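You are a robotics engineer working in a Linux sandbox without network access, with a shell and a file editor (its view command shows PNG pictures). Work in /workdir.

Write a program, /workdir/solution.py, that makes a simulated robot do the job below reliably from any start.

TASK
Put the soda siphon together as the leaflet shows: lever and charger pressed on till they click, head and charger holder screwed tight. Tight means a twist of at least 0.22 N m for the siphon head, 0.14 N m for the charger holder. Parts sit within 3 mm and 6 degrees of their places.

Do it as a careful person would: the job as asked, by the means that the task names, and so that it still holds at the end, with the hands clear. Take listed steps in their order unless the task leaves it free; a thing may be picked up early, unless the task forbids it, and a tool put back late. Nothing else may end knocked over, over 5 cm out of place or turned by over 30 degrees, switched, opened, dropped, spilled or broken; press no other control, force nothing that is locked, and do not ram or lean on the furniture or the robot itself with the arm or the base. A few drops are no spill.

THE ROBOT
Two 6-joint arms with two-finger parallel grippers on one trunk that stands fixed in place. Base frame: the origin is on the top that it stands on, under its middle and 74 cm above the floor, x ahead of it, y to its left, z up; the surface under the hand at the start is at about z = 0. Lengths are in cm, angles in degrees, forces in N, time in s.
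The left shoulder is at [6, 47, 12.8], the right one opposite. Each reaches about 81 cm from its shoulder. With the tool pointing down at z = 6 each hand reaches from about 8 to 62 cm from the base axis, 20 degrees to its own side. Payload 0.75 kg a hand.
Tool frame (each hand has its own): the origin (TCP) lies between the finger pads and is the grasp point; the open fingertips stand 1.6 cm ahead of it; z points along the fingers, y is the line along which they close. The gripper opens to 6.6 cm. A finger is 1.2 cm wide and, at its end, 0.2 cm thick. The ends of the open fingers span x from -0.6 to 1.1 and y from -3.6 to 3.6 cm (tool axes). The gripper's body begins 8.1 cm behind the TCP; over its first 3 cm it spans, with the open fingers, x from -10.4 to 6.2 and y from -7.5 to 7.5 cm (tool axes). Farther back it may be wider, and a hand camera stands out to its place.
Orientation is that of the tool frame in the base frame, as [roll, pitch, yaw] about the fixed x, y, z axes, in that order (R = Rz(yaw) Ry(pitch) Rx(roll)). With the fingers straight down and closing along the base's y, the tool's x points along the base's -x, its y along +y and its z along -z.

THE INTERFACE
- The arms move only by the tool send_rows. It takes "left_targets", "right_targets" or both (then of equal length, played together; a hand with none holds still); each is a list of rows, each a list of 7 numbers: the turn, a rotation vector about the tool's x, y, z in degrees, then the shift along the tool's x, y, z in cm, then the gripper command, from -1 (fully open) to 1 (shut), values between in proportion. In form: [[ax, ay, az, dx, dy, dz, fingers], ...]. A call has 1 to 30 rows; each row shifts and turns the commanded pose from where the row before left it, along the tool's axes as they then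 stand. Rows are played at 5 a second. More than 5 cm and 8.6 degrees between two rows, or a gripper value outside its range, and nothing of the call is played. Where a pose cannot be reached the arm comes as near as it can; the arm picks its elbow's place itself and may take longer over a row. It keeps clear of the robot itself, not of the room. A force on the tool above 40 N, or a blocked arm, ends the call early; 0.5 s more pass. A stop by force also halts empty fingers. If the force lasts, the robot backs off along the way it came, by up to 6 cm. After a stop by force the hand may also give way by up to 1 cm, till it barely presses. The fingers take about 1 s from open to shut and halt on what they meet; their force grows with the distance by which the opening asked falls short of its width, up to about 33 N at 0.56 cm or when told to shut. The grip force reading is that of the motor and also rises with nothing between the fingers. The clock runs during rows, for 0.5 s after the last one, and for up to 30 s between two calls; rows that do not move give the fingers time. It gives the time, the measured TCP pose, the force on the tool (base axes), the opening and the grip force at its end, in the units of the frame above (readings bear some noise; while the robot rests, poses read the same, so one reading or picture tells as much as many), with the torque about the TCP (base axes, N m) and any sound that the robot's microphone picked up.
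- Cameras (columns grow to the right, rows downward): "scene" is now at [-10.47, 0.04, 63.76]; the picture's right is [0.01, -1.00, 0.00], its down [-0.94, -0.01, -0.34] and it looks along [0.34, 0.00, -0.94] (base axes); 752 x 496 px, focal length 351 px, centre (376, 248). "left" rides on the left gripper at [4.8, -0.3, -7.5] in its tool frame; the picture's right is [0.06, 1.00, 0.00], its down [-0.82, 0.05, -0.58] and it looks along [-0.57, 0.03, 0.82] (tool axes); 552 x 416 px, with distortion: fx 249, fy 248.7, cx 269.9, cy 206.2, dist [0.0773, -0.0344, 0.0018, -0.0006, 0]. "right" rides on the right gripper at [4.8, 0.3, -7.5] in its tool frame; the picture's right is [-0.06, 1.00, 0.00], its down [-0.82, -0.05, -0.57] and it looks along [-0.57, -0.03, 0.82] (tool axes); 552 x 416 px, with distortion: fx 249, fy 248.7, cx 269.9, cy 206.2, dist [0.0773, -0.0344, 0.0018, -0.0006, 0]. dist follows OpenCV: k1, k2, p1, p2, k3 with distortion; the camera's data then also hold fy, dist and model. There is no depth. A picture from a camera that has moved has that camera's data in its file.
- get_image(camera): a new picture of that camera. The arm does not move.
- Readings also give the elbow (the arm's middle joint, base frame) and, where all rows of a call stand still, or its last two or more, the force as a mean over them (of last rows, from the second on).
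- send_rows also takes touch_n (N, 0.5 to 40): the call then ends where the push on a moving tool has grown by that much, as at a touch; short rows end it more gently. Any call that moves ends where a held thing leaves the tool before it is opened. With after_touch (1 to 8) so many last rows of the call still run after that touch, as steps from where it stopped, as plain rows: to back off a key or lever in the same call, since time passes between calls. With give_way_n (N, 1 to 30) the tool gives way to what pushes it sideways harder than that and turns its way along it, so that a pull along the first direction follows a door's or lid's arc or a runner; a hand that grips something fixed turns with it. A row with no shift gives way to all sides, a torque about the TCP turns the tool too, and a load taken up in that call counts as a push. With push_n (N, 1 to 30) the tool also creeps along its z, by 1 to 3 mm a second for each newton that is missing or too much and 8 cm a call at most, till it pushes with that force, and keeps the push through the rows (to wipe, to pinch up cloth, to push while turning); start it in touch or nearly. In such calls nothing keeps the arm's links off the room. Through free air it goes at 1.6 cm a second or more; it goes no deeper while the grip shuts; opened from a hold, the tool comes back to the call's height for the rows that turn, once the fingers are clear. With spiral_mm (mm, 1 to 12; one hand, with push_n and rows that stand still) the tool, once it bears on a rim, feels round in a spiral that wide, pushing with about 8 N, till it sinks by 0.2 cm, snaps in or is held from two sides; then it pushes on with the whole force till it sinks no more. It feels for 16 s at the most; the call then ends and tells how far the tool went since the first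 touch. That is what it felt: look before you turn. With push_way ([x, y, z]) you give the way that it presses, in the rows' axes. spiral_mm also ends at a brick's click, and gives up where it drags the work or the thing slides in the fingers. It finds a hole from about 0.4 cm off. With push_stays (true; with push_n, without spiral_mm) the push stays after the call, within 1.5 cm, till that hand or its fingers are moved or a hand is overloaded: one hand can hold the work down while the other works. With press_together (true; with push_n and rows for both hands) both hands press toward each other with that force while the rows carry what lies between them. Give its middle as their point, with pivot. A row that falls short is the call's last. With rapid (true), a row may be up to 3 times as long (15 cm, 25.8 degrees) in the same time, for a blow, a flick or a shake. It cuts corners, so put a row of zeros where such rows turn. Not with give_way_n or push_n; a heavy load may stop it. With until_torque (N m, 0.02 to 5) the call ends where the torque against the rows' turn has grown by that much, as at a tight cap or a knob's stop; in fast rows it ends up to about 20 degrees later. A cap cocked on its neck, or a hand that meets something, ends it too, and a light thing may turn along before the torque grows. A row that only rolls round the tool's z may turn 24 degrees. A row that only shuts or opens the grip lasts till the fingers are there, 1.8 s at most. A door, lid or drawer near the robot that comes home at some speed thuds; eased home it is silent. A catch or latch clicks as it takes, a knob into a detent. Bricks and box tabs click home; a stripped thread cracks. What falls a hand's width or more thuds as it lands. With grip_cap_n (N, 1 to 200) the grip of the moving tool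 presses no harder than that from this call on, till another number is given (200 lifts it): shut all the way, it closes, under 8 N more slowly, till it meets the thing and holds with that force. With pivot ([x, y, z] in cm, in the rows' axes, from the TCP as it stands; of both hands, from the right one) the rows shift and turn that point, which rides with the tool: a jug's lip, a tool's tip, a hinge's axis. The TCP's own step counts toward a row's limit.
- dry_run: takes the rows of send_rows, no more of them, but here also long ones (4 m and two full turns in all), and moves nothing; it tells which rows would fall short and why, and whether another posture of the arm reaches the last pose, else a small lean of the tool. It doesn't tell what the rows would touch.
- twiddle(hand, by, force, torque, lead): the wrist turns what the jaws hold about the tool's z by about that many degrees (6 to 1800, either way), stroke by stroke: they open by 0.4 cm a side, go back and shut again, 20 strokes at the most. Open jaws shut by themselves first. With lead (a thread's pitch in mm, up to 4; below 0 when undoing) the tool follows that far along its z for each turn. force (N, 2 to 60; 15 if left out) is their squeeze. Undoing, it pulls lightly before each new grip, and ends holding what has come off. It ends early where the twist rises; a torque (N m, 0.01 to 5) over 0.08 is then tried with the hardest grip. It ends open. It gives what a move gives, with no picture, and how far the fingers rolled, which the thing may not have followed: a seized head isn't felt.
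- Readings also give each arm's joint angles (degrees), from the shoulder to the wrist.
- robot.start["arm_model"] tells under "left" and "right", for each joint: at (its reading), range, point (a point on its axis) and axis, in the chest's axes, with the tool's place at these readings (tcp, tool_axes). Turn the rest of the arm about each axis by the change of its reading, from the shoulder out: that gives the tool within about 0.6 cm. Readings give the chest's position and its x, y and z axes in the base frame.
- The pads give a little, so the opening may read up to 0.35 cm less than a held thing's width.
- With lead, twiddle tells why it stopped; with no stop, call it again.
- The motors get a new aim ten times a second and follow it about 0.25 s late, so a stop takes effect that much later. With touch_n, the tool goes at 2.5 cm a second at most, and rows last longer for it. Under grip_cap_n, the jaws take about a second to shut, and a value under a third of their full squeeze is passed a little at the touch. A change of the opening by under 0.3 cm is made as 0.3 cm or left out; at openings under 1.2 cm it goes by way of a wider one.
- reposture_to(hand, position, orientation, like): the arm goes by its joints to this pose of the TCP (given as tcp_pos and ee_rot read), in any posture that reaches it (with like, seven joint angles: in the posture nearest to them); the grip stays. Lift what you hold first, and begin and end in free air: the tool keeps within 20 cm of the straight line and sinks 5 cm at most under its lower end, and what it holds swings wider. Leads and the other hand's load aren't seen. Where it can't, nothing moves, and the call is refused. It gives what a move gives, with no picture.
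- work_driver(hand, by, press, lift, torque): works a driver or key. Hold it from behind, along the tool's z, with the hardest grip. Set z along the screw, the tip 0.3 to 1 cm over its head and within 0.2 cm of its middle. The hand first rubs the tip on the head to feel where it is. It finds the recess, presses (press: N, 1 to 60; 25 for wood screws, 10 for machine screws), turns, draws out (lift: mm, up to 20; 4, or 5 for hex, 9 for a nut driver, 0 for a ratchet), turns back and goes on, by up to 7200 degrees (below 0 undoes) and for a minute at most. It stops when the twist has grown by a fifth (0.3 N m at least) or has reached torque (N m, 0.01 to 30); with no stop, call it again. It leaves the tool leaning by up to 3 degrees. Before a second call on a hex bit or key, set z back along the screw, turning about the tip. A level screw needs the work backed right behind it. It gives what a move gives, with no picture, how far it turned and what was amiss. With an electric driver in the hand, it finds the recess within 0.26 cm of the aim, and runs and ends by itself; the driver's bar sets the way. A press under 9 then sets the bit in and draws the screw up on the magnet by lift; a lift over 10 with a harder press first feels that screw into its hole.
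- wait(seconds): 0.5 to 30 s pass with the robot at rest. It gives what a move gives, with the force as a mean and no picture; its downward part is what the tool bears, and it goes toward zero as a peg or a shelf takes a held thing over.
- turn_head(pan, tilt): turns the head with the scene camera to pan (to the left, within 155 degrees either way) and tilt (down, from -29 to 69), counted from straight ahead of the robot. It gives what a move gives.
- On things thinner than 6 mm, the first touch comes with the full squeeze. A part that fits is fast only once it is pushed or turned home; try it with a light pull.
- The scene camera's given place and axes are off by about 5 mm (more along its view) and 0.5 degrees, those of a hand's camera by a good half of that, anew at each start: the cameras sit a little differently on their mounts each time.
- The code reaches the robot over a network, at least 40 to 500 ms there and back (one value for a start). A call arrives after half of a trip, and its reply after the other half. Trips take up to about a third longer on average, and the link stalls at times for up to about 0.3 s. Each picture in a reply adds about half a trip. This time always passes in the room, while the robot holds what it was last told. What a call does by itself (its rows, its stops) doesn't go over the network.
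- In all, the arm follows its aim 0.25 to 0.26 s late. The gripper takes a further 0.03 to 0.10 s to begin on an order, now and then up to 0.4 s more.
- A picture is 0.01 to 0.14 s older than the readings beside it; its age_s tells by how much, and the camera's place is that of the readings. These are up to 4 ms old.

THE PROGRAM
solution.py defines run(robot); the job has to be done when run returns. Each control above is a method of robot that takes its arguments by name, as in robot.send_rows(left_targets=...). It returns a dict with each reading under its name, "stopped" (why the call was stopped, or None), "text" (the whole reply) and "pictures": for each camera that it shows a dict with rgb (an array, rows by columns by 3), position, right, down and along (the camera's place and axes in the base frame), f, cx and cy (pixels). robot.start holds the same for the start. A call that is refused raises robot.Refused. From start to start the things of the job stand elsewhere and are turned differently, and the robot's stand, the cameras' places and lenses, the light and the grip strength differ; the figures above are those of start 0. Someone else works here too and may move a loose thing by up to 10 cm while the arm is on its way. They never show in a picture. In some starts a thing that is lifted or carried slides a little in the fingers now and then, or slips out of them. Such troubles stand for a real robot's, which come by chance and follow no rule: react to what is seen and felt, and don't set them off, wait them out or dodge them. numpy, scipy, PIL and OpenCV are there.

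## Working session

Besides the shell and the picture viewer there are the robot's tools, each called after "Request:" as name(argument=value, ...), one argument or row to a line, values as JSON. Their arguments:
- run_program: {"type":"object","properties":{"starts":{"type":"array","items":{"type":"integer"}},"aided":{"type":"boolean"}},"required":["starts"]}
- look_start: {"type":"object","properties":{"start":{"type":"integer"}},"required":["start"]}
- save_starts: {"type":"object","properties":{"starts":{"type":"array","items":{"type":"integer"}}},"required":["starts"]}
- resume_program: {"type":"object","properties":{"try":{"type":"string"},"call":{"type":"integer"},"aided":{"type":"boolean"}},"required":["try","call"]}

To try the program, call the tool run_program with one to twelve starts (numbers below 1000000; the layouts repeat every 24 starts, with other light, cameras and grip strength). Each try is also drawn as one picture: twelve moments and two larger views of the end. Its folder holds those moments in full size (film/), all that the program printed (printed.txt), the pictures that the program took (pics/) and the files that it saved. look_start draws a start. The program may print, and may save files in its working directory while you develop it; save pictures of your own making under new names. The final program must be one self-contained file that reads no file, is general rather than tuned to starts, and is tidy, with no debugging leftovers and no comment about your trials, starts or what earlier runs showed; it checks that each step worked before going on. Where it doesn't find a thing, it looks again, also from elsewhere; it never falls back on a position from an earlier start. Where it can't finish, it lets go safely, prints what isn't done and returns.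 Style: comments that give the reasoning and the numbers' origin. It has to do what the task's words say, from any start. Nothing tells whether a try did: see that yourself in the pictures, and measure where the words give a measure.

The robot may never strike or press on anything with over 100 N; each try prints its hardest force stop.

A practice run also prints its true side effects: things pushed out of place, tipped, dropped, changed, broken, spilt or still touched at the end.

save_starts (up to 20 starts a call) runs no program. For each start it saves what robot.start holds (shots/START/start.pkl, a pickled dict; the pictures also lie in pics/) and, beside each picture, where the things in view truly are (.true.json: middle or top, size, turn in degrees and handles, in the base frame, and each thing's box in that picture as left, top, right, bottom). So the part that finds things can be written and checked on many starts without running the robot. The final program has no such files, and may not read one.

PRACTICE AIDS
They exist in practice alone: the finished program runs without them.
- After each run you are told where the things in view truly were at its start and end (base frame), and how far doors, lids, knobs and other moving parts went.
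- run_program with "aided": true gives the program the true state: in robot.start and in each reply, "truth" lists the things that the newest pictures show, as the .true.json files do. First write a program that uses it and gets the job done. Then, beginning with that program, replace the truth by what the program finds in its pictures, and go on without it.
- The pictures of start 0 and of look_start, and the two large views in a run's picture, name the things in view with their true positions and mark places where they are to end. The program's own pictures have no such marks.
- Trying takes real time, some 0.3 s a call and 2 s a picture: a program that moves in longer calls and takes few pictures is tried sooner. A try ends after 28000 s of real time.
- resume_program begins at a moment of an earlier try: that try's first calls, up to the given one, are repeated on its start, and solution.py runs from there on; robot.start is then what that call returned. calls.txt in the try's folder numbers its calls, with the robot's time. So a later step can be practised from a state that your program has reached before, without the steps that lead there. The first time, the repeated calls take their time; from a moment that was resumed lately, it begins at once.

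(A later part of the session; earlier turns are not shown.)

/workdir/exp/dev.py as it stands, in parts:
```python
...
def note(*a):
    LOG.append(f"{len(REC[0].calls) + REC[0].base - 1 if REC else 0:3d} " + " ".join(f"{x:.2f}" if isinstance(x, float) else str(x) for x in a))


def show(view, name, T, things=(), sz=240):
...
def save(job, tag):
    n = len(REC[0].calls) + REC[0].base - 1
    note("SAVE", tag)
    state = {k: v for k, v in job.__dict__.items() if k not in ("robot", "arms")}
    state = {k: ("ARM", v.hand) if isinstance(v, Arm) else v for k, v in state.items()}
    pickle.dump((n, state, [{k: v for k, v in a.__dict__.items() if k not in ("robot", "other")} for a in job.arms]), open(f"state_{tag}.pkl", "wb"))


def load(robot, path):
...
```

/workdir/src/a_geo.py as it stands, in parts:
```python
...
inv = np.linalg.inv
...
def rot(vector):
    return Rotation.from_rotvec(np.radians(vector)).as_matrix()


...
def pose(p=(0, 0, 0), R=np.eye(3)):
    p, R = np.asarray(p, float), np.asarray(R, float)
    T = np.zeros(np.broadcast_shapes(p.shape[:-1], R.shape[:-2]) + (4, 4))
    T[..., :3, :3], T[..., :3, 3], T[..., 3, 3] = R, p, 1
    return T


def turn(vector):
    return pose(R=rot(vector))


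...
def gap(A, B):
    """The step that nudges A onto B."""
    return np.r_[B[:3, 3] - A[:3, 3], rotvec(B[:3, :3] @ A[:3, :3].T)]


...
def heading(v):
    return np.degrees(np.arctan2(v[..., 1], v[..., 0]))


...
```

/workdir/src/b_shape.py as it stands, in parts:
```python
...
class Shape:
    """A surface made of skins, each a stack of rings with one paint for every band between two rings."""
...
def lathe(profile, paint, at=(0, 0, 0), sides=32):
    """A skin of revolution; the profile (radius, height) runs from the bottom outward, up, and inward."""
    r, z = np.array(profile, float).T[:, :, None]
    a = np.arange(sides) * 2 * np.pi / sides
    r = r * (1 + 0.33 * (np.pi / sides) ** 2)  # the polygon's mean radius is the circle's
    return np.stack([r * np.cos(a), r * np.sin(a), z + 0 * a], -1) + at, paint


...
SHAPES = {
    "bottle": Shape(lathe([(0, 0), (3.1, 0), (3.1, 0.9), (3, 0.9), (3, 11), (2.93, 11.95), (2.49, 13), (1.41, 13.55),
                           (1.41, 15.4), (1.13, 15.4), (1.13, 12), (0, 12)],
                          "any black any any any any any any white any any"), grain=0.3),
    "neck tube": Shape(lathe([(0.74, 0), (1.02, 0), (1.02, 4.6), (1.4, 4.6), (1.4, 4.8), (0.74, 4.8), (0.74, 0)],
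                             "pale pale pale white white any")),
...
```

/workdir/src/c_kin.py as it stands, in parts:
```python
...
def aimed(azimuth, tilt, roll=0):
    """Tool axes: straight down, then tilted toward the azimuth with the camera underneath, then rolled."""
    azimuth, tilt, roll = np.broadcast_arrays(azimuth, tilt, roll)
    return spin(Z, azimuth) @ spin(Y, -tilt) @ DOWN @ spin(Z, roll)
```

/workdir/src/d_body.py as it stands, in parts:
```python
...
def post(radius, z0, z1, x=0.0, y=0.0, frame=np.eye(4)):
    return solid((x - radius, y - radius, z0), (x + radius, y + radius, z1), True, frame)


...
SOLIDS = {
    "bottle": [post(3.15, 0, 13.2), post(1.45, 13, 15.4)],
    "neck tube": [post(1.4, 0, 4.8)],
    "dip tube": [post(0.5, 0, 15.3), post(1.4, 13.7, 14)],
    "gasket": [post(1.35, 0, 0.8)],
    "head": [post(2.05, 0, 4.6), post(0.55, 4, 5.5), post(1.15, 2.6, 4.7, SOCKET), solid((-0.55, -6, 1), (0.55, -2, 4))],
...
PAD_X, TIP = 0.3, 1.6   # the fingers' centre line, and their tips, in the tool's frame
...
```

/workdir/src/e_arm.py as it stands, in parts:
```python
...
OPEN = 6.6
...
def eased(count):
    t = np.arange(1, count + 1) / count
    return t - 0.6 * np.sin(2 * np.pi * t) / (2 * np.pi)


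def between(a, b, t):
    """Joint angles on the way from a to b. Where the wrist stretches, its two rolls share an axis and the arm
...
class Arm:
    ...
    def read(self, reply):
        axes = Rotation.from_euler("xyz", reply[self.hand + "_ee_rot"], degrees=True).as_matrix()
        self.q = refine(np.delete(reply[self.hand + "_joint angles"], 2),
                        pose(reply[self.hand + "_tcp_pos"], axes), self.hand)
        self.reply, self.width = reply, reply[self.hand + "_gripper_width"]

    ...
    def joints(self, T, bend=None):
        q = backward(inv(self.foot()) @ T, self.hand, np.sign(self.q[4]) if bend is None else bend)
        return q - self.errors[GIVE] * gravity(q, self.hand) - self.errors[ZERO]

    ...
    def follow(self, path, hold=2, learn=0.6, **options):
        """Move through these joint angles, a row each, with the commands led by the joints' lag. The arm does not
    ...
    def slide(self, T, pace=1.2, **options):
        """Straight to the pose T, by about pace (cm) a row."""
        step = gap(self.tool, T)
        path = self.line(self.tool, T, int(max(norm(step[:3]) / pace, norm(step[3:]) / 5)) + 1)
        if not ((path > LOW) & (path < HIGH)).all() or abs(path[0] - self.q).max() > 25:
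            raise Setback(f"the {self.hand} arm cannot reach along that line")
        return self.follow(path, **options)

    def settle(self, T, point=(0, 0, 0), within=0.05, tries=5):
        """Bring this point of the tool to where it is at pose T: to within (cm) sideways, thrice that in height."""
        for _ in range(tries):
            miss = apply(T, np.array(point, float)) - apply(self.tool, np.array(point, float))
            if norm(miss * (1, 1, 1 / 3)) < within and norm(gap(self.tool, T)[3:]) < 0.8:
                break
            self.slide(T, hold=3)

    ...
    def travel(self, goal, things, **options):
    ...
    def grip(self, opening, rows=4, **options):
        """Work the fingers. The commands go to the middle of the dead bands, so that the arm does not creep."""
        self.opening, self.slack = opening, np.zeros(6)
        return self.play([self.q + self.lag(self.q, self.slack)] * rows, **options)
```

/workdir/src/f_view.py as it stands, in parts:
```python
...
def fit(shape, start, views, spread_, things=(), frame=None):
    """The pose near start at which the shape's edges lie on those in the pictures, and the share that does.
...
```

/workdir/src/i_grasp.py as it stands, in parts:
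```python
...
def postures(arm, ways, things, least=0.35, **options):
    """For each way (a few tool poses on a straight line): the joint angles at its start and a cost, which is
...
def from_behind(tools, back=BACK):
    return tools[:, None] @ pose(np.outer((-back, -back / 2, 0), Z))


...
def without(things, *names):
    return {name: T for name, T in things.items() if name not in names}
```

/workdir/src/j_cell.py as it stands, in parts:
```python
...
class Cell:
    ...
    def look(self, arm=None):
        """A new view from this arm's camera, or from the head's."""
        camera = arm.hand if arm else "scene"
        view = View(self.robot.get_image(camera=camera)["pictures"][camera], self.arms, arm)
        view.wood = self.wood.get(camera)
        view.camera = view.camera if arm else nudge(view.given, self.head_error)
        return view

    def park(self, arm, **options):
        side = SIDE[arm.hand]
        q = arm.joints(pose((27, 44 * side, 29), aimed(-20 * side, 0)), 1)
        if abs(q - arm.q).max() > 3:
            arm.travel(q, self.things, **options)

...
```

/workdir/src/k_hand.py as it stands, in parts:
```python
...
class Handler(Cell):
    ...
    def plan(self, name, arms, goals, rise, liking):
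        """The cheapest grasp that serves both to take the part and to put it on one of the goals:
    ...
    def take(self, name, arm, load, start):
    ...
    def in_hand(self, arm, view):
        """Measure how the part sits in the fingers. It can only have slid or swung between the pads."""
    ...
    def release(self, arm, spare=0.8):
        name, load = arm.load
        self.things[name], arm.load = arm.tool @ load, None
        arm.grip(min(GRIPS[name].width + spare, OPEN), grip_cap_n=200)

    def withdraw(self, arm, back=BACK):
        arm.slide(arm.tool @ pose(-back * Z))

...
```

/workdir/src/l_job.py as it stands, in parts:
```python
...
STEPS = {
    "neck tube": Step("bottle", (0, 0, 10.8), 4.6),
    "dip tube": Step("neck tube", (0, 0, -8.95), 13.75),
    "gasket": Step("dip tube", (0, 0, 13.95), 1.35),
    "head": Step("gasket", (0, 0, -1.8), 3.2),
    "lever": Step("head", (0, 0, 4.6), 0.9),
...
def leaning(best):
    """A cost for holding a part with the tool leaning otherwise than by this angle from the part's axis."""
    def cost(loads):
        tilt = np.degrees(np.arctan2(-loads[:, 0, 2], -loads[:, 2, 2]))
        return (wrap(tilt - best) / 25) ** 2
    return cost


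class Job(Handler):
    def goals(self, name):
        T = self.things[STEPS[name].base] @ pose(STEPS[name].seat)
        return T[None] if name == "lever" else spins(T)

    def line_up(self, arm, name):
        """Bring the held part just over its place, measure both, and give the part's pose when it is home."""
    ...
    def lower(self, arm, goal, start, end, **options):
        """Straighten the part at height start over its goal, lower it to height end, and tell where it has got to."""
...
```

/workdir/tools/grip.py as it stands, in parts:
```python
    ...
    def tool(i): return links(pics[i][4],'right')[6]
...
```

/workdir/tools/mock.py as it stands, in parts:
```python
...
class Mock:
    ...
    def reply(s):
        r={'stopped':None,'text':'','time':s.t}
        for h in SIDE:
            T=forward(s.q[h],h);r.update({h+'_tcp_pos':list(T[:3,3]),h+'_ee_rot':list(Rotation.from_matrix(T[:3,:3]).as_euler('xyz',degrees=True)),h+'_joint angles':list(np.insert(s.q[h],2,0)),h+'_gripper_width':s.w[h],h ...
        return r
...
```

```bash
cd /workdir && cat src/k_hand.py src/l_job.py exp/dev.py exp/m1.py tools/build.sh tools/lib.py tools/mock.py tools/t_plan.py tools/servo.py
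```

```text
# ---------------------------------------------------------------- taking and putting

def opening_for(name):
    return min(GRIPS[name].width + 1.6, OPEN)


class Handler(Cell):
    def places(self, arm, name, load, goals, rise):
        """Joint angles and costs for bringing the part, held like this, straight down onto each goal."""
        return postures(arm, from_above(goals @ inv(load), rise, 0.7), without(self.things, name), 0.2,
                        opening=GRIPS[name].width + 0.8, load=(name, load), near=["table", "bottle"] + self.fitted)

    def plan(self, name, arms, goals, rise, liking):
        """The cheapest grasp that serves both to take the part and to put it on one of the goals:
        cost, arm, the part's pose in the tool's frame, joint angles before the grasp."""
        T, best = self.things[name], (np.inf, None, None, None)
        tools = grasps(name, T)
        loads = inv(tools) @ T
        for arm in arms:
            starts, costs = postures(arm, from_behind(tools), without(self.things, name),
                                     opening=opening_for(name), load=None, near=["table"])
            costs, known = costs + liking(loads), {}
            for k in np.argsort(costs):
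                if costs[k] < best[0]:
                    key = tuple(loads[k, :3, 2].round(2)) if name in ROUND else k   # a round part's turn is all one
                    if key not in known:
                        known[key] = self.places(arm, name, loads[k], goals, rise)[1].min()
                    if costs[k] + known[key] < best[0]:
                        best = costs[k] + known[key], arm, loads[k], starts[k]
        return best

    def take(self, name, arm, load, start):
        grip, views = GRIPS[name], []
        arm.opening = opening_for(name)
        arm.travel(start, self.things)
        for back in (2.2, 0):
            views.append(self.look(arm))
            if not self.confirm(name, views):
                raise Setback(f"the {name} is not where it was")
            arm.slide(self.things[name] @ inv(load) @ pose(-back * Z))
        arm.settle(self.things[name] @ inv(load), within=0.08, tries=3)
        load = inv(arm.tool) @ self.things[name]
        load[1, 3] -= apply(load, np.array(grip.point))[1]   # the fingers centre it
        arm.grip(0, grip_cap_n=grip.force)
        note("grip", name, arm.width, arm.reply[arm.hand + "_grasp_force"])
        if abs(arm.width - grip.width + 0.15) > 0.4:
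            raise Setback(f"the fingers missed the {name}")
        arm.load = name, load
        lifted = self.things.pop(name)
        arm.slide(pose((3.8 if name == "dip tube" else 2) * Z) @ arm.tool, 0.8)
        self.in_hand(arm, self.look(arm))

    def in_hand(self, arm, view):
        """Measure how the part sits in the fingers. It can only have slid or swung between the pads."""
        name, load = arm.load
        frame = view.tool @ pose((PAD_X, 0, TIP - GRIPS[name].depth))
        T, share = fit(SHAPES[name], view.tool @ load, [view], (0.1, 0.04, 0.1, 0.7, 2, 0.7), frame=frame)
        note("in hand", name, share, gap(inv(frame) @ view.tool @ load, inv(frame) @ T))
        show(view, name, T)
        if share > SURE:
            arm.load = name, inv(view.tool) @ T

    def release(self, arm, spare=0.8):
        name, load = arm.load
        self.things[name], arm.load = arm.tool @ load, None
        arm.grip(min(GRIPS[name].width + spare, OPEN), grip_cap_n=200)

    def withdraw(self, arm, back=BACK):
        arm.slide(arm.tool @ pose(-back * Z))

    def carry(self, arm, goals, rise):
        """Bring the held part over the best of the goals, and tell which that is."""
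        name, load = arm.load
        starts, costs = self.places(arm, name, load, goals, rise)
        k = (costs + 0.03 * norm((starts - arm.q) * PACE, axis=1)).argmin()
        if costs[k] == np.inf:
            raise Setback(f"the {name} cannot be put down the way it is held")
        arm.travel(starts[k], self.things)
        return goals[k]

    def put(self, arm, goals):
        """Set the held part down on the table."""
        name, goal = arm.load[0], self.carry(arm, goals, 2.5)
        self.in_hand(arm, self.look(arm))
        arm.slide(pose(0.5 * Z) @ goal @ inv(arm.load[1]))
        arm.slide(pose(-0.1 * Z) @ goal @ inv(arm.load[1]), 0.2, learn=0)
        self.release(arm, 1.6)
        self.things[name] = goal
        self.withdraw(arm)
        if not self.confirm(name, [self.look(arm)]):
            raise Setback(f"the {name} does not stand where it was put")


# ---------------------------------------------------------------- the job

# Each step: the part that it goes on, where it ends in that part's frame, and how far above that it first meets it.
Step = namedtuple("Step", "base seat entry")
STEPS = {
    "neck tube": Step("bottle", (0, 0, 10.8), 4.6),
    "dip tube": Step("neck tube", (0, 0, -8.95), 13.75),
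    "gasket": Step("dip tube", (0, 0, 13.95), 1.35),
    "head": Step("gasket", (0, 0, -1.8), 3.2),
    "lever": Step("head", (0, 0, 4.6), 0.9),
    "charger": Step("head", (SOCKET, 0, 3.6), 1.1),
    "holder": Step("charger", (0, 0, 0), 6.5),
}


def leaning(best):
    """A cost for holding a part with the tool leaning otherwise than by this angle from the part's axis."""
    def cost(loads):
        tilt = np.degrees(np.arctan2(-loads[:, 0, 2], -loads[:, 2, 2]))
        return (wrap(tilt - best) / 25) ** 2
    return cost


class Job(Handler):
    def goals(self, name):
        T = self.things[STEPS[name].base] @ pose(STEPS[name].seat)
        return T[None] if name == "lever" else spins(T)

    def line_up(self, arm, name):
        """Bring the held part just over its place, measure both, and give the part's pose when it is home."""
        step, views = STEPS[name], []
        goal = self.carry(arm, self.goals(name), step.entry + 2.5)
        home = inv(self.things[step.base]) @ goal
        for aside, high in ((2.5, 2.5), (-2.5, 2.5), (0, 1.2)):
            arm.slide(pose((step.entry + high) * Z) @ self.things[step.base] @ home @ inv(arm.load[1]) @ pose(aside * Y))
            views.append(self.look(arm))
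            self.in_hand(arm, views[-1])
            views[-1].held = [(SHAPES[name], views[-1].tool @ arm.load[1])]
            T, share = fit(SHAPES[step.base], self.things[step.base], views,
                           (0.25, 0.25, 0.1, 0.01, 0.01, 0.01 if step.base in ROUND else 4),
                           list(without(self.things, step.base).items()))
            note("target", step.base, share, gap(self.things[step.base], T))
            show(views[-1], step.base, T, list(without(self.things, step.base).items()))
            if share < SURE:
                raise Setback(f"the {step.base} is not where it was")
            self.update(step.base, T)
        return self.things[step.base] @ home

    def lower(self, arm, goal, start, end, **options):
        """Straighten the part at height start over its goal, lower it to height end, and tell where it has got to."""
        tool = goal @ inv(arm.load[1])
        arm.slide(pose(start * Z) @ tool, 0.4)
        arm.settle(pose(start * Z) @ tool, arm.load[1][:3, 3])
        note("hover", gap(goal, arm.tool @ arm.load[1]))
        arm.slide(pose(end * Z) @ tool, 0.35, learn=0, **options)
        note("down", gap(goal, arm.tool @ arm.load[1]), arm.reply["stopped"], arm.reply[arm.hand + "_force"])
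        return (arm.tool @ arm.load[1] - goal)[2, 3]

    def drop_in(self, name, end):
        cost, arm, load, start = self.plan(name, self.arms, self.goals(name), STEPS[name].entry + 2.5, leaning(0))
        note("plan", name, cost, arm.hand, start, load[:3, 2])
        self.park(arm.other)
        self.take(name, arm, load, start)
        goal = self.line_up(arm, name)
        self.lower(arm, goal, STEPS[name].entry + 0.4, end)
        show(self.look(arm), name, arm.tool @ arm.load[1])
        self.release(arm)
        self.things[name] = goal
        self.fitted.append(name)
        self.withdraw(arm, 4)
        view = self.look(arm)
        self.confirm(name, [view])
        show(view, name, self.things[name], list(without(self.things, name).items()))

    def move_bottle(self, spot):
        goals = spins(pose(spot))
        cost, arm, load, start = self.plan("bottle", self.arms, goals, 2.5, leaning(0))
        note("plan", cost, arm.hand, start)
        self.take("bottle", arm, load, start)
        self.put(arm, goals)


import pickle, os, traceback
np.set_printoptions(precision=2, suppress=True, linewidth=200)
LOG, SHOWN, REC = [], [], []


def note(*a):
    LOG.append(f"{len(REC[0].calls) + REC[0].base - 1 if REC else 0:3d} " + " ".join(f"{x:.2f}" if isinstance(x, float) else str(x) for x in a))


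def show(view, name, T, things=(), sz=240):
    shape = SHAPES[name]
    held, view.held = view.held, [h for h in view.held if h[0] is not shape]
    P, u, n, l, p = view.outline(shape, T, things)
    view.held = held
    H, W = view.rgb.shape[:2]
    w = u if len(u) > 5 and name != "bottle" else view.project(apply(T, shape.mid[shape.mid[:, 2] > shape.mid[:, 2].max() - 3]))
    lo, hi = np.clip(w.min(0), 0, [W, H]), np.clip(w.max(0), 0, [W, H])
    c, k = (lo + hi) / 2, sz / ((hi - lo).max() * 1.3 + 30)
    A = np.array([[k, 0, sz / 2 - k * c[0]], [0, k, sz / 2 - k * c[1]]])
    im = cv2.warpAffine(view.rgb[..., ::-1], A, (sz, sz), flags=cv2.INTER_CUBIC)
    if len(u):
        off, sure = view.edges(u, n, p, 1.5)
        for q, g in zip(u @ A[:, :2].T + A[:, 2], sure * ramp(abs(off), 1.6, .6)):
            cv2.circle(im, tuple((q * 16).astype(int)), 12, (0, 255, 0) if g > .4 else (255, 0, 255), -1, cv2.LINE_AA, 4)
    label = f"{len(REC[0].calls) + REC[0].base - 1 if REC else 0} {name}"
    cv2.putText(im, label, (3, 13), 0, 0.45, (0, 0, 0), 3); cv2.putText(im, label, (3, 13), 0, 0.45, (0, 255, 255), 1)
    SHOWN.append(im)


class Rec:
    def __init__(s, robot):
        s._r = robot; s.start = robot.start; s.Refused = robot.Refused; s.calls = [('start', {}, robot.start)]; s.base = 0; REC[:] = [s]

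    def __getattr__(s, n):
        f = getattr(s._r, n)
        def g(**k):
            r = f(**k); s.calls.append((n, k, r))
            if "heard" in r.get("text", "") or "sound" in r.get("text", ""):
                note("SOUND", [l for l in r["text"].split("\n") if "heard" in l or "sound" in l])
            return r
        return g

    def dump(s):
        pickle.dump(s.calls, open('calls.pkl', 'wb'))
        open('log.txt', 'w').write("\n".join(LOG) + "\n")
        for k in range(0, len(SHOWN), 32):
            ims = SHOWN[k:k + 32]
            ims += [ims[0] * 0] * (-len(ims) % 8)
            cv2.imwrite(f'shown{k // 32}.png', np.concatenate([np.concatenate(ims[j:j + 8], 1) for j in range(0, len(ims), 8)]))


def save(job, tag):
    n = len(REC[0].calls) + REC[0].base - 1
    note("SAVE", tag)
    state = {k: v for k, v in job.__dict__.items() if k not in ("robot", "arms")}
    state = {k: ("ARM", v.hand) if isinstance(v, Arm) else v for k, v in state.items()}
    pickle.dump((n, state, [{k: v for k, v in a.__dict__.items() if k not in ("robot", "other")} for a in job.arms]), open(f"state_{tag}.pkl", "wb"))


def load(robot, path):
    n, state, arms = pickle.load(open(path, "rb"))
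    job = Job.__new__(Job)
    job.robot, job.arms = robot, tuple(Arm.__new__(Arm) for _ in arms)
    for a, d, o in zip(job.arms, arms, job.arms[::-1]):
        a.__dict__.update(d, robot=robot, other=o)
    job.__dict__.update({k: job.arms[v[1] == "right"] if isinstance(v, tuple) and len(v) == 2 and isinstance(v[0], str) and v[0] == "ARM" else v for k, v in state.items()})
    robot.base = n
    return job


def run(robot):
    robot = Rec(robot)
    try:
        main(robot)
    except Exception:
        note(traceback.format_exc())
        print(traceback.format_exc()[-400:])
    finally:
        robot.dump()


def main(robot):
    job = Job(robot)
    job.survey()
    save(job, "survey")
    if norm(job.things["bottle"][:2, 3] - (17, 0)) > 6:
        job.move_bottle((21, -3, 0))
    save(job, "bottle")
    for name, end in (("neck tube", 0.6), ("dip tube", 0.15), ("gasket", 0.2)):
        job.drop_in(name, end)
        save(job, name[:3])
#!/bin/bash
# usage: build.sh [extra files]
cd /workdir; cat src/*.py "$@" > solution.py; python3 -m py_compile solution.py && wc -l solution.py
import sys,pickle,json,glob,time,os
_R='/workdir/'
for _f in sorted(glob.glob(_R+'src/*.py')): exec(compile(open(_f).read(),_f,'exec'))
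def note(*a):pass
def show(*a,**k):pass
sys.path.insert(0,_R+'tools')
from sheet import sheet
np.set_printoptions(precision=2,suppress=True,linewidth=200)
def overlay(view,items,things=(),box_=None,sz=None,gain=1.):
    """items: (shape,T)"""
    O=[view.outline(s,T,things) for s,T in items]
    H,W=view.rgb.shape[:2];A=np.array([[1.,0,0],[0,1,0]]);size=(W,H)
    if sz:
        u=np.concatenate([view.project(apply(T,s.mid[::7])) for s,T in items]);lo=np.clip(u.min(0),0,[W,H]);hi=np.clip(u.max(0),0,[W,H]);c=(lo+hi)/2;k=sz/((hi-lo).max()*1.15+24)
        A=np.array([[k,0,sz/2-k*c[0]],[0,k,sz/2-k*c[1]]]);size=(sz,sz)
    im=cv2.warpAffine(view.rgb[...,::-1],A,size,flags=cv2.INTER_CUBIC);im=(255*(im/255)**(1/gain)).astype(np.uint8)
    for P,u,n,l,p in O:
        if not len(u): continue
        off,sure=view.edges(u,n,p,1.5)
        for q,g in zip(u@A[:,:2].T+A[:,2],sure*ramp(abs(off),1.6,.6)): cv2.circle(im,tuple((q*16).astype(int)),14,(0,255,0) if g>.4 else (255,0,255),-1,cv2.LINE_AA,4)
    return im
"""kinematic stand-in for the robot: checks rows, plays them ideally"""
from lib import *
class Mock:
    class Refused(Exception): pass
    def __init__(s,start,verbose=False):
        s.start=start;s.t=0;s.n=0;s.q={h:np.delete(start[h+'_joint angles'],2) for h in SIDE};s.w={h:6.6 for h in SIDE}
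        s.cmd={h:forward(s.q[h]+Arm.lag(type('A',(),{'hand':h}),s.q[h],0),h) for h in SIDE};s.qc=dict(s.q);s.trace=[];s.pics=0
    def reply(s):
        r={'stopped':None,'text':'','time':s.t}
        for h in SIDE:
            T=forward(s.q[h],h);r.update({h+'_tcp_pos':list(T[:3,3]),h+'_ee_rot':list(Rotation.from_matrix(T[:3,:3]).as_euler('xyz',degrees=True)),h+'_joint angles':list(np.insert(s.q[h],2,0)),h+'_gripper_width':s.w[h],h+'_torque':[0,0,0],h+'_force':[0,0,0],h+'_grasp_force':0})
        return r
    def send_rows(s,**k):
        s.n+=1
        for h in SIDE:
            rows=k.get(h+'_targets')
            if not rows: continue
            assert len(rows)<=30
            for r in rows:
                assert norm(r[:3])<=8.6 and norm(r[3:6])<=5 and abs(r[6])<=1,r
                s.cmd[h]=s.cmd[h]@pose(r[3:6],rot(r[:3]));c=[backward(s.cmd[h],h,b) for b in(1,-1)];q=min(c,key=lambda q:abs(q-s.qc[h]).max())
                if abs(q[4])>3: assert abs(q-s.qc[h]).max()<30,(h,q,s.qc[h]);s.qc[h]=q
                lag=lambda sl:Arm.lag(type('A',(),{'hand':h}),s.qc[h],sl);s.q[h]=np.clip(s.q[h],s.qc[h]-lag(1),s.qc[h]-lag(-1));s.w[h]=(1-r[6])*3.3;s.trace.append((h,s.q[h]))
            s.t+=len(rows)*.2+1
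        return s.reply()
    def dry_run(s,**k): return {'text':'every row is in reach'}
    def turn_head(s,**k): return s.reply()
    def wait(s,**k): return s.reply()
    def get_image(s,camera):
        s.pics+=1;p=dict(s.start['pictures'][camera])
        if camera!='scene':
            T=forward(s.q[camera],camera)@inv(forward(np.delete(s.start[camera+'_joint angles'],2),camera))@given_pose(p);p.update(position=T[:3,3],right=T[:3,0],down=T[:3,1],along=T[:3,2])
        return {'pictures':{camera:p}}
import sys;sys.path.insert(0,'/workdir/tools')
from t_find import *
from mock import Mock
def layout(s):
    m=Mock(pickle.load(open(f'shots/{s}/start.pkl','rb')));c=Cell(m)
    scene=c.look();scene.wood=np.median(scene.table_colours(),0);c.things['leaflet'],sh=find_leaflet(scene)
    for o in json.load(open(f'shots/{s}/pics/000_scene.true.json'))['things']+EXTRA.get(s%24,[]):
        n=NAMES.get(o['name'],o['name'])
        if n!='leaflet': c.things[n]=true_pose(n,o)
    if 'block' not in c.things:
        o=[o for o in json.load(open(f'shots/{s}/pics/000_scene.true.json'))['things'] if o['name']=='dip tube'][0];c.things['block']=true_pose('block',o)
    for a in c.arms:
        side=SIDE[a.hand];a.q=a.joints(pose((27, 44 * side, 29), aimed(-20 * side, 0)), 1)
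    return c
EXTRA={18:[dict(name='lever',centre=[-8.9,1,.9],yaw=-145)]}
if __name__=='__main__':
  for s in range(24):
    c=layout(s);out=f'{s:2d}'
    for n,g in GRIPS.items():
        if n not in c.things: out+=f' {n} missing';continue
        tl=grasps(n,c.things[n]);out+=' |'+n[:4]
        for a in c.arms:
            q,cost=postures(a,from_behind(tl),without(c.things,n),opening=min(g.width+1.6,6.6),near=('table',))
            t=tilt_of(tl)[cost<99];out+=' '+(f'{t[abs(t).argmin()]:3.0f}' if len(t) else '  -')
    print(out)
import sys;sys.path.insert(0,'/workdir/tools')
from lib import *
def trace(path,h):
    """true commanded joints (integrated rows) and readings after each call"""
    C=pickle.load(open(path,'rb'));r=C[0][2];out=[]
    def rd(r): return refine(np.delete(r[h+'_joint angles'],2),pose(r[h+'_tcp_pos'],Rotation.from_euler('xyz',r[h+'_ee_rot'],degrees=True).as_matrix()),h)
    A=type('A',(),{'hand':h});q=rd(r);qc=q+Arm.lag(A,q,0);T=forward(qc,h)
    for i,(n,k,r) in enumerate(C[1:],1):
        if n=='send_rows' and h+'_targets' in k:
            path=[]
            for row in k[h+'_targets']:
                T=T@pose(row[3:6],rot(row[:3]));qc=min((backward(T,h,b) for b in(1,-1)),key=lambda x:abs(x-qc).max());path.append(qc)
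            out.append((i,np.array(path),rd(r),r))
    return out
if __name__=='__main__':
    h=sys.argv[2];O=trace(sys.argv[1]+'/calls.pkl',h);A=type('A',(),{'hand':h});a,b=map(int,sys.argv[3:5])
    for p,(i,path,q,r) in zip(O,O[1:]):
        if a<=i<=b: print(i,len(path),'dcmd',path[-1]-p[1][-1],'dq',q-p[2],'lag',path[-1]-q-Arm.lag(A,q,0),'band',(Arm.lag(A,q,1)-Arm.lag(A,q,0))[1].round(2))
```

View /workdir/start0/pics/000_scene.png

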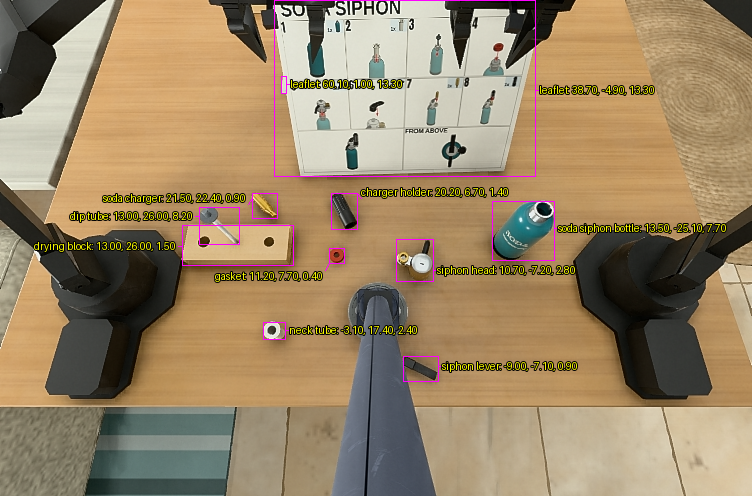

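```bash
cd /workdir && ls runs/013_start5 && tail -3 runs/013_start5/calls.txt | cut -c1-150 && cat > exp/m2.py <<'EOF'

SOLIDS["work"] = [post(6.4, 14, 21), post(14, 24, 60)]
FLANK = Shape(lathe([(3, 0.9), (3, 11)], "teal"), grain=0.3)
SHAPES["flank"] = FLANK


def hold(self, arm):
    azimuth, tilt, high = np.mgrid[0:360:10, 70:91:10, 6.5:10.1:1].reshape(3, -1)
    loads = inv(pose(high[:, None] * Z, aimed(azimuth, tilt)) @ pose(-0.6 * Z))
    bottle = pose(self.things["bottle"][:3, 3])
    things = {**without(self.things, "bottle"), "work": bottle}
    starts, costs = postures(arm, from_behind(bottle @ inv(loads), 6), things, opening=OPEN, load=None)
    k = costs.argmin()
    note("hold", arm.hand, costs[k], azimuth[k], tilt[k], high[k], starts[k], (costs < 99).sum())
    arm.opening = OPEN
    arm.travel(starts[k], self.things)
    note("at", arm.q, starts[k])
    for back in (3.5, 0):
        view = self.look(arm)
        frame = pose(bottle[:3, 3], rot(azimuth[k] * Z))
        T, share = fit(FLANK, bottle, [view], (0.05, 0.4, 0.01, 0.01, 0.01, 0.01), frame=frame)
        note("flank", share, gap(bottle, T))
        show(view, "flank", T)
        bottle = T
        arm.slide(bottle @ inv(loads[k]) @ pose(-back * Z), 0.6)
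        arm.settle(bottle @ inv(loads[k]) @ pose(-back * Z), within=0.1, tries=2)
    arm.grip(0, grip_cap_n=200)
    note("held", arm.width, arm.reply[arm.hand + "_grasp_force"], gap(arm.tool, bottle @ inv(loads[k])))


def felt(arm, tag=""):
    r, h = arm.reply, arm.hand
    note(tag, arm.tool[:3, 3], f"q6 {arm.q[5]:.1f}", "F", r[h + "_force"], "T", r[h + "_torque"], "w", arm.width, r["stopped"])


def main(robot):
    job = load(robot, "/workdir/runs/013_start5/state_gas.pkl")
    left, right = job.arms
    note({k: v[:3, 3] for k, v in job.things.items()})
    job.park(left)
    hold(job, left)
    save(job, "hold")
    name = "head"
    cost, arm, ld, start = job.plan(name, [right], job.goals(name), STEPS[name].entry + 2.5, leaning(0))
    note("plan", name, cost, start, ld[:3, 2])
    job.take(name, arm, ld, start)
    goal = job.line_up(arm, name)
    job.lower(arm, goal, STEPS[name].entry + 0.4, 2.2)
    save(job, "over")
    for z in np.arange(2.0, -0.7, -0.2):
        arm.slide(pose(z * Z) @ goal @ inv(arm.load[1]), 0.2, learn=0)
        felt(arm, f"z {z:.1f} head {(arm.tool @ arm.load[1])[2, 3]:.2f}")
        if (arm.tool @ arm.load[1] - goal)[2, 3] - z > 0.6:
            break
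    view = job.look(arm)
    job.in_hand(arm, view)
    save(job, "on")
    print(robot.calls[-2][2]["text"])
EOF
tools/build.sh exp/dev.py exp/m2.py
```

```text
calls.pkl
calls.txt
film
film.png
log.txt
pics
printed.txt
shown0.png
solution.py
state_bottle.pkl
state_dip.pkl
state_gas.pkl
state_nec.pkl
state_survey.pkl
131 267.9 s send_rows
132 269.9 s send_rows
133 270.2 s get_image
1530 solution.py
```

Request:
resume_program(
  try="013_start5",
  call=133,
)

```text
start 5: the program ran to its end; ended at 365 s after 46 calls; force stops 0; side effects: siphon bottle is still touched; siphon head is still touched; picture: runs/014_start5/film.png
truly, at the start (base frame, cm): soda siphon bottle middle [16.9, 3.2, 7.7], turned -120.0 degrees; neck tube middle [3.2, 24.8, 2.4], turned 27.0 degrees; dip tube middle [14.2, 25.0, 8.2], turned -98.0 degrees; gasket middle [3.6, 19.0, 0.4], turned -81.0 degrees; siphon head middle [12.6, -17.3, 2.8], turned -172.0 degrees; siphon lever middle [4.9, -31.0, 0.9], turned 4.0 degrees; soda charger middle [8.3, -7.4, 0.9], turned 52.0 degrees; charger holder middle [-2.5, -22.6, 1.4], turned 94.0 degrees; leaflet middle [38.1, -4.0, 13.3], turned -87.0 degrees; drying block middle [14.2, 25.0, 1.5], turned -98.0 degrees; leaflet middle [60.1, 1.0, 13.3], turned 90.0 degrees
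truly, at the end (base frame, cm): soda siphon bottle middle [16.8, 3.1, 7.7], turned -120.0 degrees; neck tube middle [16.8, 3.1, 13.2], turned 61.0 degrees; dip tube middle [16.7, 3.1, 9.6], turned -96.0 degrees; gasket middle [16.8, 3.2, 16.3], turned -69.0 degrees; siphon head middle [17.3, 5.4, 17.7], turned 135.0 degrees; siphon lever middle [4.9, -31.0, 0.9], turned 4.0 degrees; soda charger middle [8.3, -7.4, 0.9], turned 52.0 degrees; charger holder middle [-2.5, -22.6, 1.4], turned 94.0 degrees; leaflet middle [38.1, -4.0, 13.3], turned -87.0 degrees; drying block middle [14.2, 25.0, 1.5], turned -98.0 degrees
time: 364.6
left_tcp_pos: [17.04, 3.28, 6.73]
left_ee_rot: [157.1, 84.3, 105.9]
left_force: [-1.1, 1.6, -0.4]
left_mean force: [-0.9, 1.41, 0.02]
left_torque: [-0.09, -0.08, 0.08]
left_gripper_width: 5.98
left_grasp_force: 33.0
left_joint angles: [93.0, 26.5, 0.0, 134.9, 44.7, -71.1, -15.4]
left_elbow: [5.02, 28.3, 37.02]
right_tcp_pos: [16.81, 3.91, 17.87]
right_ee_rot: [-174.9, 8.9, -87.3]
right_force: [1.8, 5.0, 13.0]
right_mean force: [1.53, 5.17, 13.33]
right_torque: [-0.23, 0.17, 0.01]
right_gripper_width: 3.98
right_grasp_force: 32.7
right_joint angles: [79.1, 26.3, 0.0, 62.9, -2.9, 81.0, -13.1]
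right_elbow: [9.5, -28.69, 37.1]
right joints allow a turn about the tool's z of: [180.0, -160.0]
chest position: [-0.01, -0.02, 12.82]
chest axes: [[1.0, 0.0, 0.0001], [0.0, 1.0, 0.0], [-0.0001, 0.0, 1.0]]
head pan, tilt: [-0.1, 68.8]
```

```bash
cd /workdir && cat runs/014_start5/log.txt | cut -c1-220
```

```text
133 {'leaflet': array([29.11, -4.61,  0.01]), 'bottle': array([17.2 ,  3.23,  0.19]), 'block': array([15.1 , 25.14, -0.01]), 'head': array([ 14.31, -18.96,  -0.04]), 'holder': array([ -2.61, -18.86,   1.34]), 'charger': 
134 hold left 1.55 310.00 90.00 8.50 [103.06  23.81 143.23  53.59 -77.52 -12.39] 21
136 at [103.46  23.14 143.3   54.11 -77.24 -12.6 ] [103.06  23.81 143.23  53.59 -77.52 -12.39]
137 flank 0.14 [ 0.03 -0.01 -0.    0.   -0.    0.  ]
139 flank 0.10 [ 0.05  0.04  0.   -0.    0.   -0.  ]
143 held 6.02 32.80 [-0.09 -0.04  0.27 -0.62 -0.07 -0.11]
143 SAVE hold
143 plan head 1.67 [ 69.8   -6.81 126.73   3.94  57.51 -80.36] [-0.13 -0.   -0.99]
145 confirm head 0.81 [-0.06  0.01  0.02 -0.   -0.   -0.4 ]
147 confirm head 0.76 [-0.   -0.   -0.02 -0.   -0.   -0.1 ]
152 grip head 3.98 33.00
154 in hand head 0.51 [ 0.13  0.07 -0.04 -0.12  0.84 -0.62]
157 in hand head 0.57 [ 0.02  0.   -0.01 -0.11  0.15 -0.4 ]
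157 target gasket 0.77 [ 0.05 -0.13 -0.02 -0.    0.   -0.  ]
159 in hand head 0.57 [ 0.01 -0.   -0.    0.05  0.15  0.12]
159 target gasket 0.76 [ 0.02  0.02 -0.06 -0.   -0.   -0.  ]
161 in hand head 0.57 [-0.    0.   -0.   -0.07 -0.07 -0.27]
161 target gasket 0.67 [ 0.    0.01 -0.01 -0.   -0.   -0.  ]
167 hover [-0.09 -0.03  3.55 -0.27  0.03  0.47]
168 down [ 0.07 -0.01  2.36 -0.06  0.03 -0.2 ] None [3.7, 22.3, 5.6]
168 SAVE over
169 z 2.0 head 16.22 [17.4   3.06 19.61] q6 -12.9 F [5.0, 21.9, 5.1] T [-0.33, 0.02, -0.02] w 3.98 None
170 z 1.8 head 15.93 [17.41  3.06 19.32] q6 -13.1 F [3.8, 18.2, 4.7] T [-0.33, 0.06, -0.03] w 3.98 None
171 z 1.6 head 15.81 [17.41  3.13 19.2 ] q6 -13.1 F [2.1, 6.0, 1.4] T [-0.13, 0.08, 0.05] w 3.98 None
172 z 1.4 head 15.54 [17.42  3.11 18.93] q6 -13.1 F [2.0, 9.5, 5.0] T [-0.38, -0.06, -0.02] w 3.98 None
173 z 1.2 head 15.27 [17.39  3.11 18.66] q6 -13.1 F [0.1, 6.4, 5.3] T [-0.35, -0.07, -0.02] w 3.98 None
174 z 1.0 head 14.94 [17.4   3.09 18.33] q6 -13.1 F [2.1, 6.7, 3.8] T [-0.33, -0.04, -0.01] w 3.98 None
175 z 0.8 head 14.93 [17.4   3.08 18.32] q6 -13.1 F [2.8, 12.0, 4.5] T [-0.32, 0.22, 0.0] w 3.98 None
176 z 0.6 head 14.92 [17.4   3.12 18.31] q6 -13.1 F [3.1, 18.2, 6.2] T [-0.41, 0.19, 0.01] w 3.98 None
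177 z 0.4 head 14.92 [17.38  3.14 18.31] q6 -13.0 F [-0.2, 1.9, 6.2] T [-0.03, -0.05, 0.01] w 3.98 None
178 z 0.2 head 14.91 [17.38  3.14 18.3 ] q6 -13.1 F [1.8, 5.0, 13.0] T [-0.23, 0.17, 0.01] w 3.98 None
179 in hand head 0.54 [ 0.03  0.01  0.01 -0.16  1.34  0.46]
179 SAVE on
```

View /workdir/runs/014_start5/shown0.png

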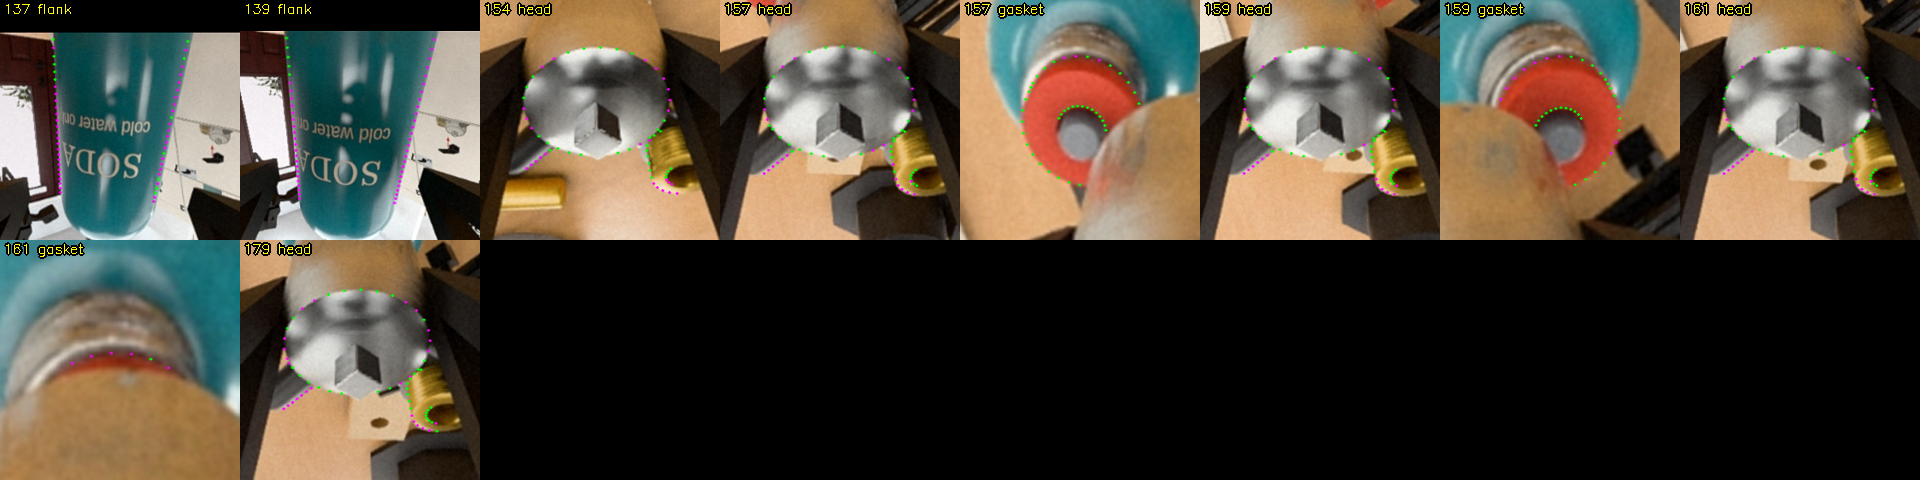

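View /workdir/runs/014_start5/film.png

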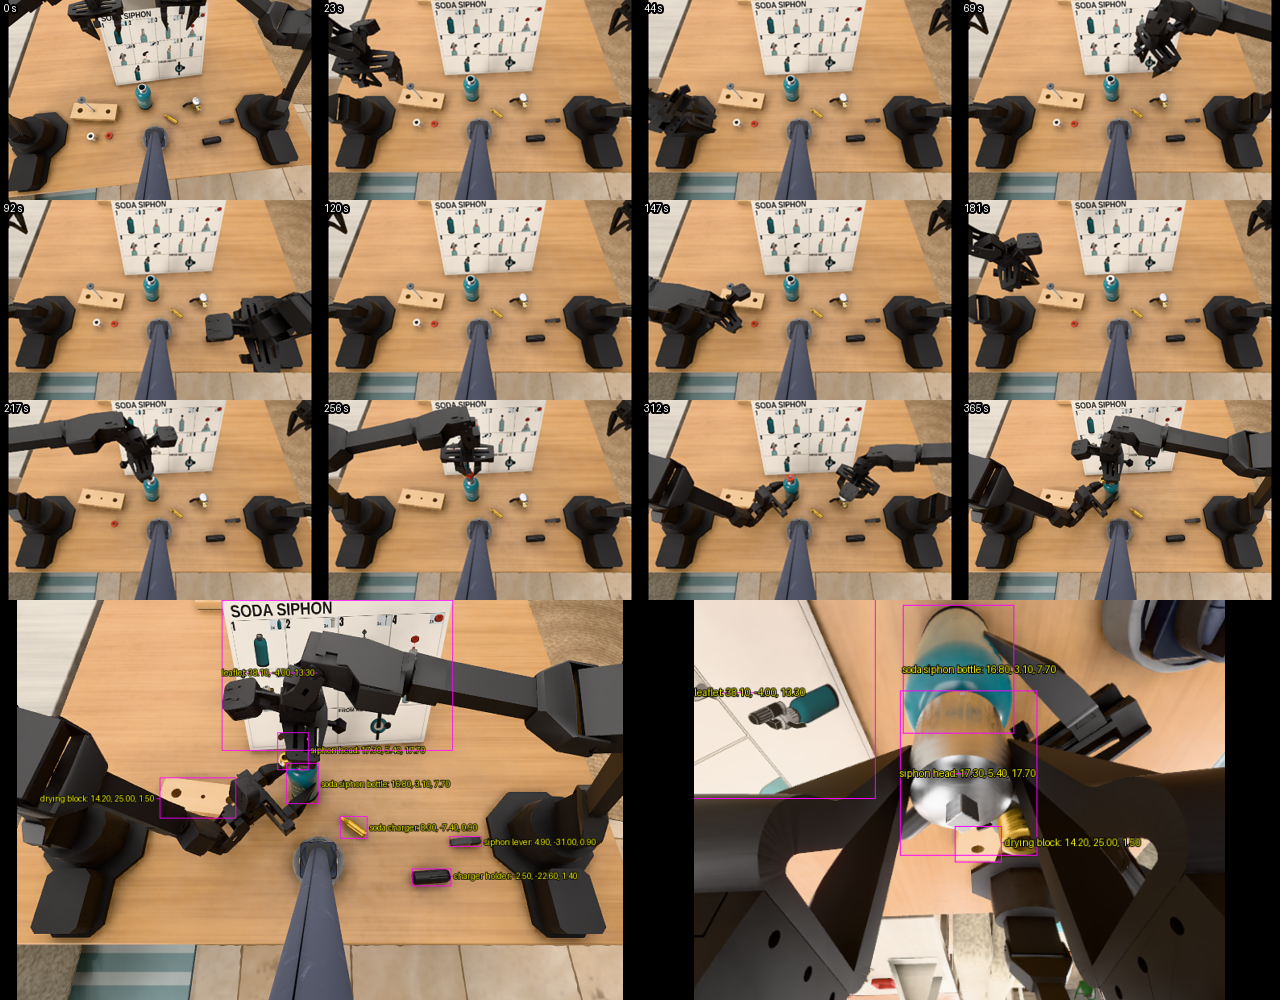

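```bash
cd /workdir && python3 - <<'EOF'
s=open('exp/m2.py').read()
open('exp/h.py','w').write(s[:s.index('def main')])
EOF
cat > exp/m3.py <<'EOF'

def main(robot):
    job = load(robot, "/workdir/runs/014_start5/state_on.pkl")
    left, arm = job.arms
    name = "head"
    job.release(arm, 1.2)
    job.withdraw(arm, 3.5)
    view = job.look(arm)
    T, share = fit(SHAPES[name], job.things[name], [view], (0.15, 0.15, 0.1, 2, 2, 3))
    note("loose", share, gap(job.things[name], T), T[:3, 3], T[:3, 2])
    show(view, name, T)
    T = pose(T[:3, 3], rot(heading(T[:3, 0]) * Z))
    job.things[name] = T
    for stroke in range(5):
        tools = T @ pose((0, 0, 1.8), aimed(np.array([135.0, -45]), 0)) @ pose(-TIP * Z - PAD_X * X)
        q = arm.joints(tools, 1)
        k = q[:, 5].argmin() if q[:, 5].min() > -168 else q[:, 5].argmax()
        ld = inv(tools[k]) @ T
        up = arm.joints(pose(3.5 * Z) @ tools[k], 1)
        note("regrip", q, up)
        arm.follow(between(arm.q, up, eased(int(abs(up - arm.q).max() / 6) + 2)), learn=1.0)
        view = job.look(arm)
        T2, share = fit(SHAPES[name], T, [view], (0.15, 0.15, 0.15, 1, 1, 4))
        note("seen", share, gap(T, T2), T2[:3, 3], T2[:3, 2], heading(T2[:3, 0]))
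        show(view, name, T2)
        T = pose(T2[:3, 3], rot(heading(T2[:3, 0]) * Z))
        arm.slide(T @ inv(ld), 0.6)
        arm.settle(T @ inv(ld), within=0.08, tries=2)
        arm.grip(0, grip_cap_n=200)
        felt(arm, "gripped")
        start, turned, done = arm.tool, 0, False
        most = 168 - arm.q[5]
        most = min(most, 180 * round(most / 180 + 0.2))
        while turned < most - 1:
            step = min(20, most - turned)
            z = (arm.tool - start)[2, 3] - 0.3
            arm.slide(pose(z * Z) @ T @ turn(-(turned + step) * Z) @ inv(T) @ start, learn=0, hold=3, until_torque=0.25)
            turned += step
            felt(arm, f"turned {turned:.0f}")
            if arm.reply["stopped"] or abs(arm.reply["right_torque"][2]) > 0.2:
                done = True
                break
        T = pose(T[:2, 3].tolist() + [(arm.tool @ inv(start) @ T)[2, 3]], rot(heading((arm.tool @ inv(start) @ T)[:3, 0]) * Z))
        job.things[name] = T
        if done:
            break
        arm.grip(5.3)
        arm.slide(pose(3.5 * Z) @ arm.tool)
    save(job, "tight")
    print(arm.reply["text"][:200], arm.reply["stopped"])
EOF
tools/build.sh exp/dev.py exp/h.py exp/m3.py
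```

```text
1557 solution.py
```

Request:
resume_program(
  try="014_start5",
  call=179,
)

```text
start 5: the program ran to its end; ended at 461 s after 43 calls; force stops 1, the hardest at 41 N; side effects: siphon bottle is still touched; picture: runs/015_start5/film.png
truly, at the start (base frame, cm): soda siphon bottle middle [16.9, 3.2, 7.7], turned -120.0 degrees; neck tube middle [3.2, 24.8, 2.4], turned 27.0 degrees; dip tube middle [14.2, 25.0, 8.2], turned -98.0 degrees; gasket middle [3.6, 19.0, 0.4], turned -81.0 degrees; siphon head middle [12.6, -17.3, 2.8], turned -172.0 degrees; siphon lever middle [4.9, -31.0, 0.9], turned 4.0 degrees; soda charger middle [8.3, -7.4, 0.9], turned 52.0 degrees; charger holder middle [-2.5, -22.6, 1.4], turned 94.0 degrees; leaflet middle [38.1, -4.0, 13.3], turned -87.0 degrees; drying block middle [14.2, 25.0, 1.5], turned -98.0 degrees; leaflet middle [60.1, 1.0, 13.3], turned 90.0 degrees
truly, at the end (base frame, cm): soda siphon bottle middle [16.9, 3.2, 7.7], turned -121.0 degrees; dip tube middle [16.7, 3.2, 9.7], turned -123.0 degrees; gasket middle [16.9, 3.2, 16.3], turned -84.0 degrees; siphon head middle [16.4, 5.4, 17.5], turned 158.0 degrees; siphon lever middle [4.9, -31.0, 0.9], turned 4.0 degrees; soda charger middle [8.3, -7.4, 0.9], turned 52.0 degrees; charger holder middle [-2.5, -22.6, 1.4], turned 94.0 degrees; leaflet middle [38.1, -4.0, 13.3], turned -87.0 degrees; drying block middle [14.2, 25.0, 1.5], turned -98.0 degrees
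return self.follow(path, **options)
           ~~~~~~~~~~~^^^^^^^^^^^^^^^^^
  File "solution.py", line 556, in follow
    raise Setback(f"the {self.hand} arm was stopped: {reply['stopped']}")
<run_path>.Setback: the right arm was stopped: stopped in row 5 (right hand): the force on the tool passed its limit at 41 N (the readings are from after the stop); the commanded pose is now the measured one
```

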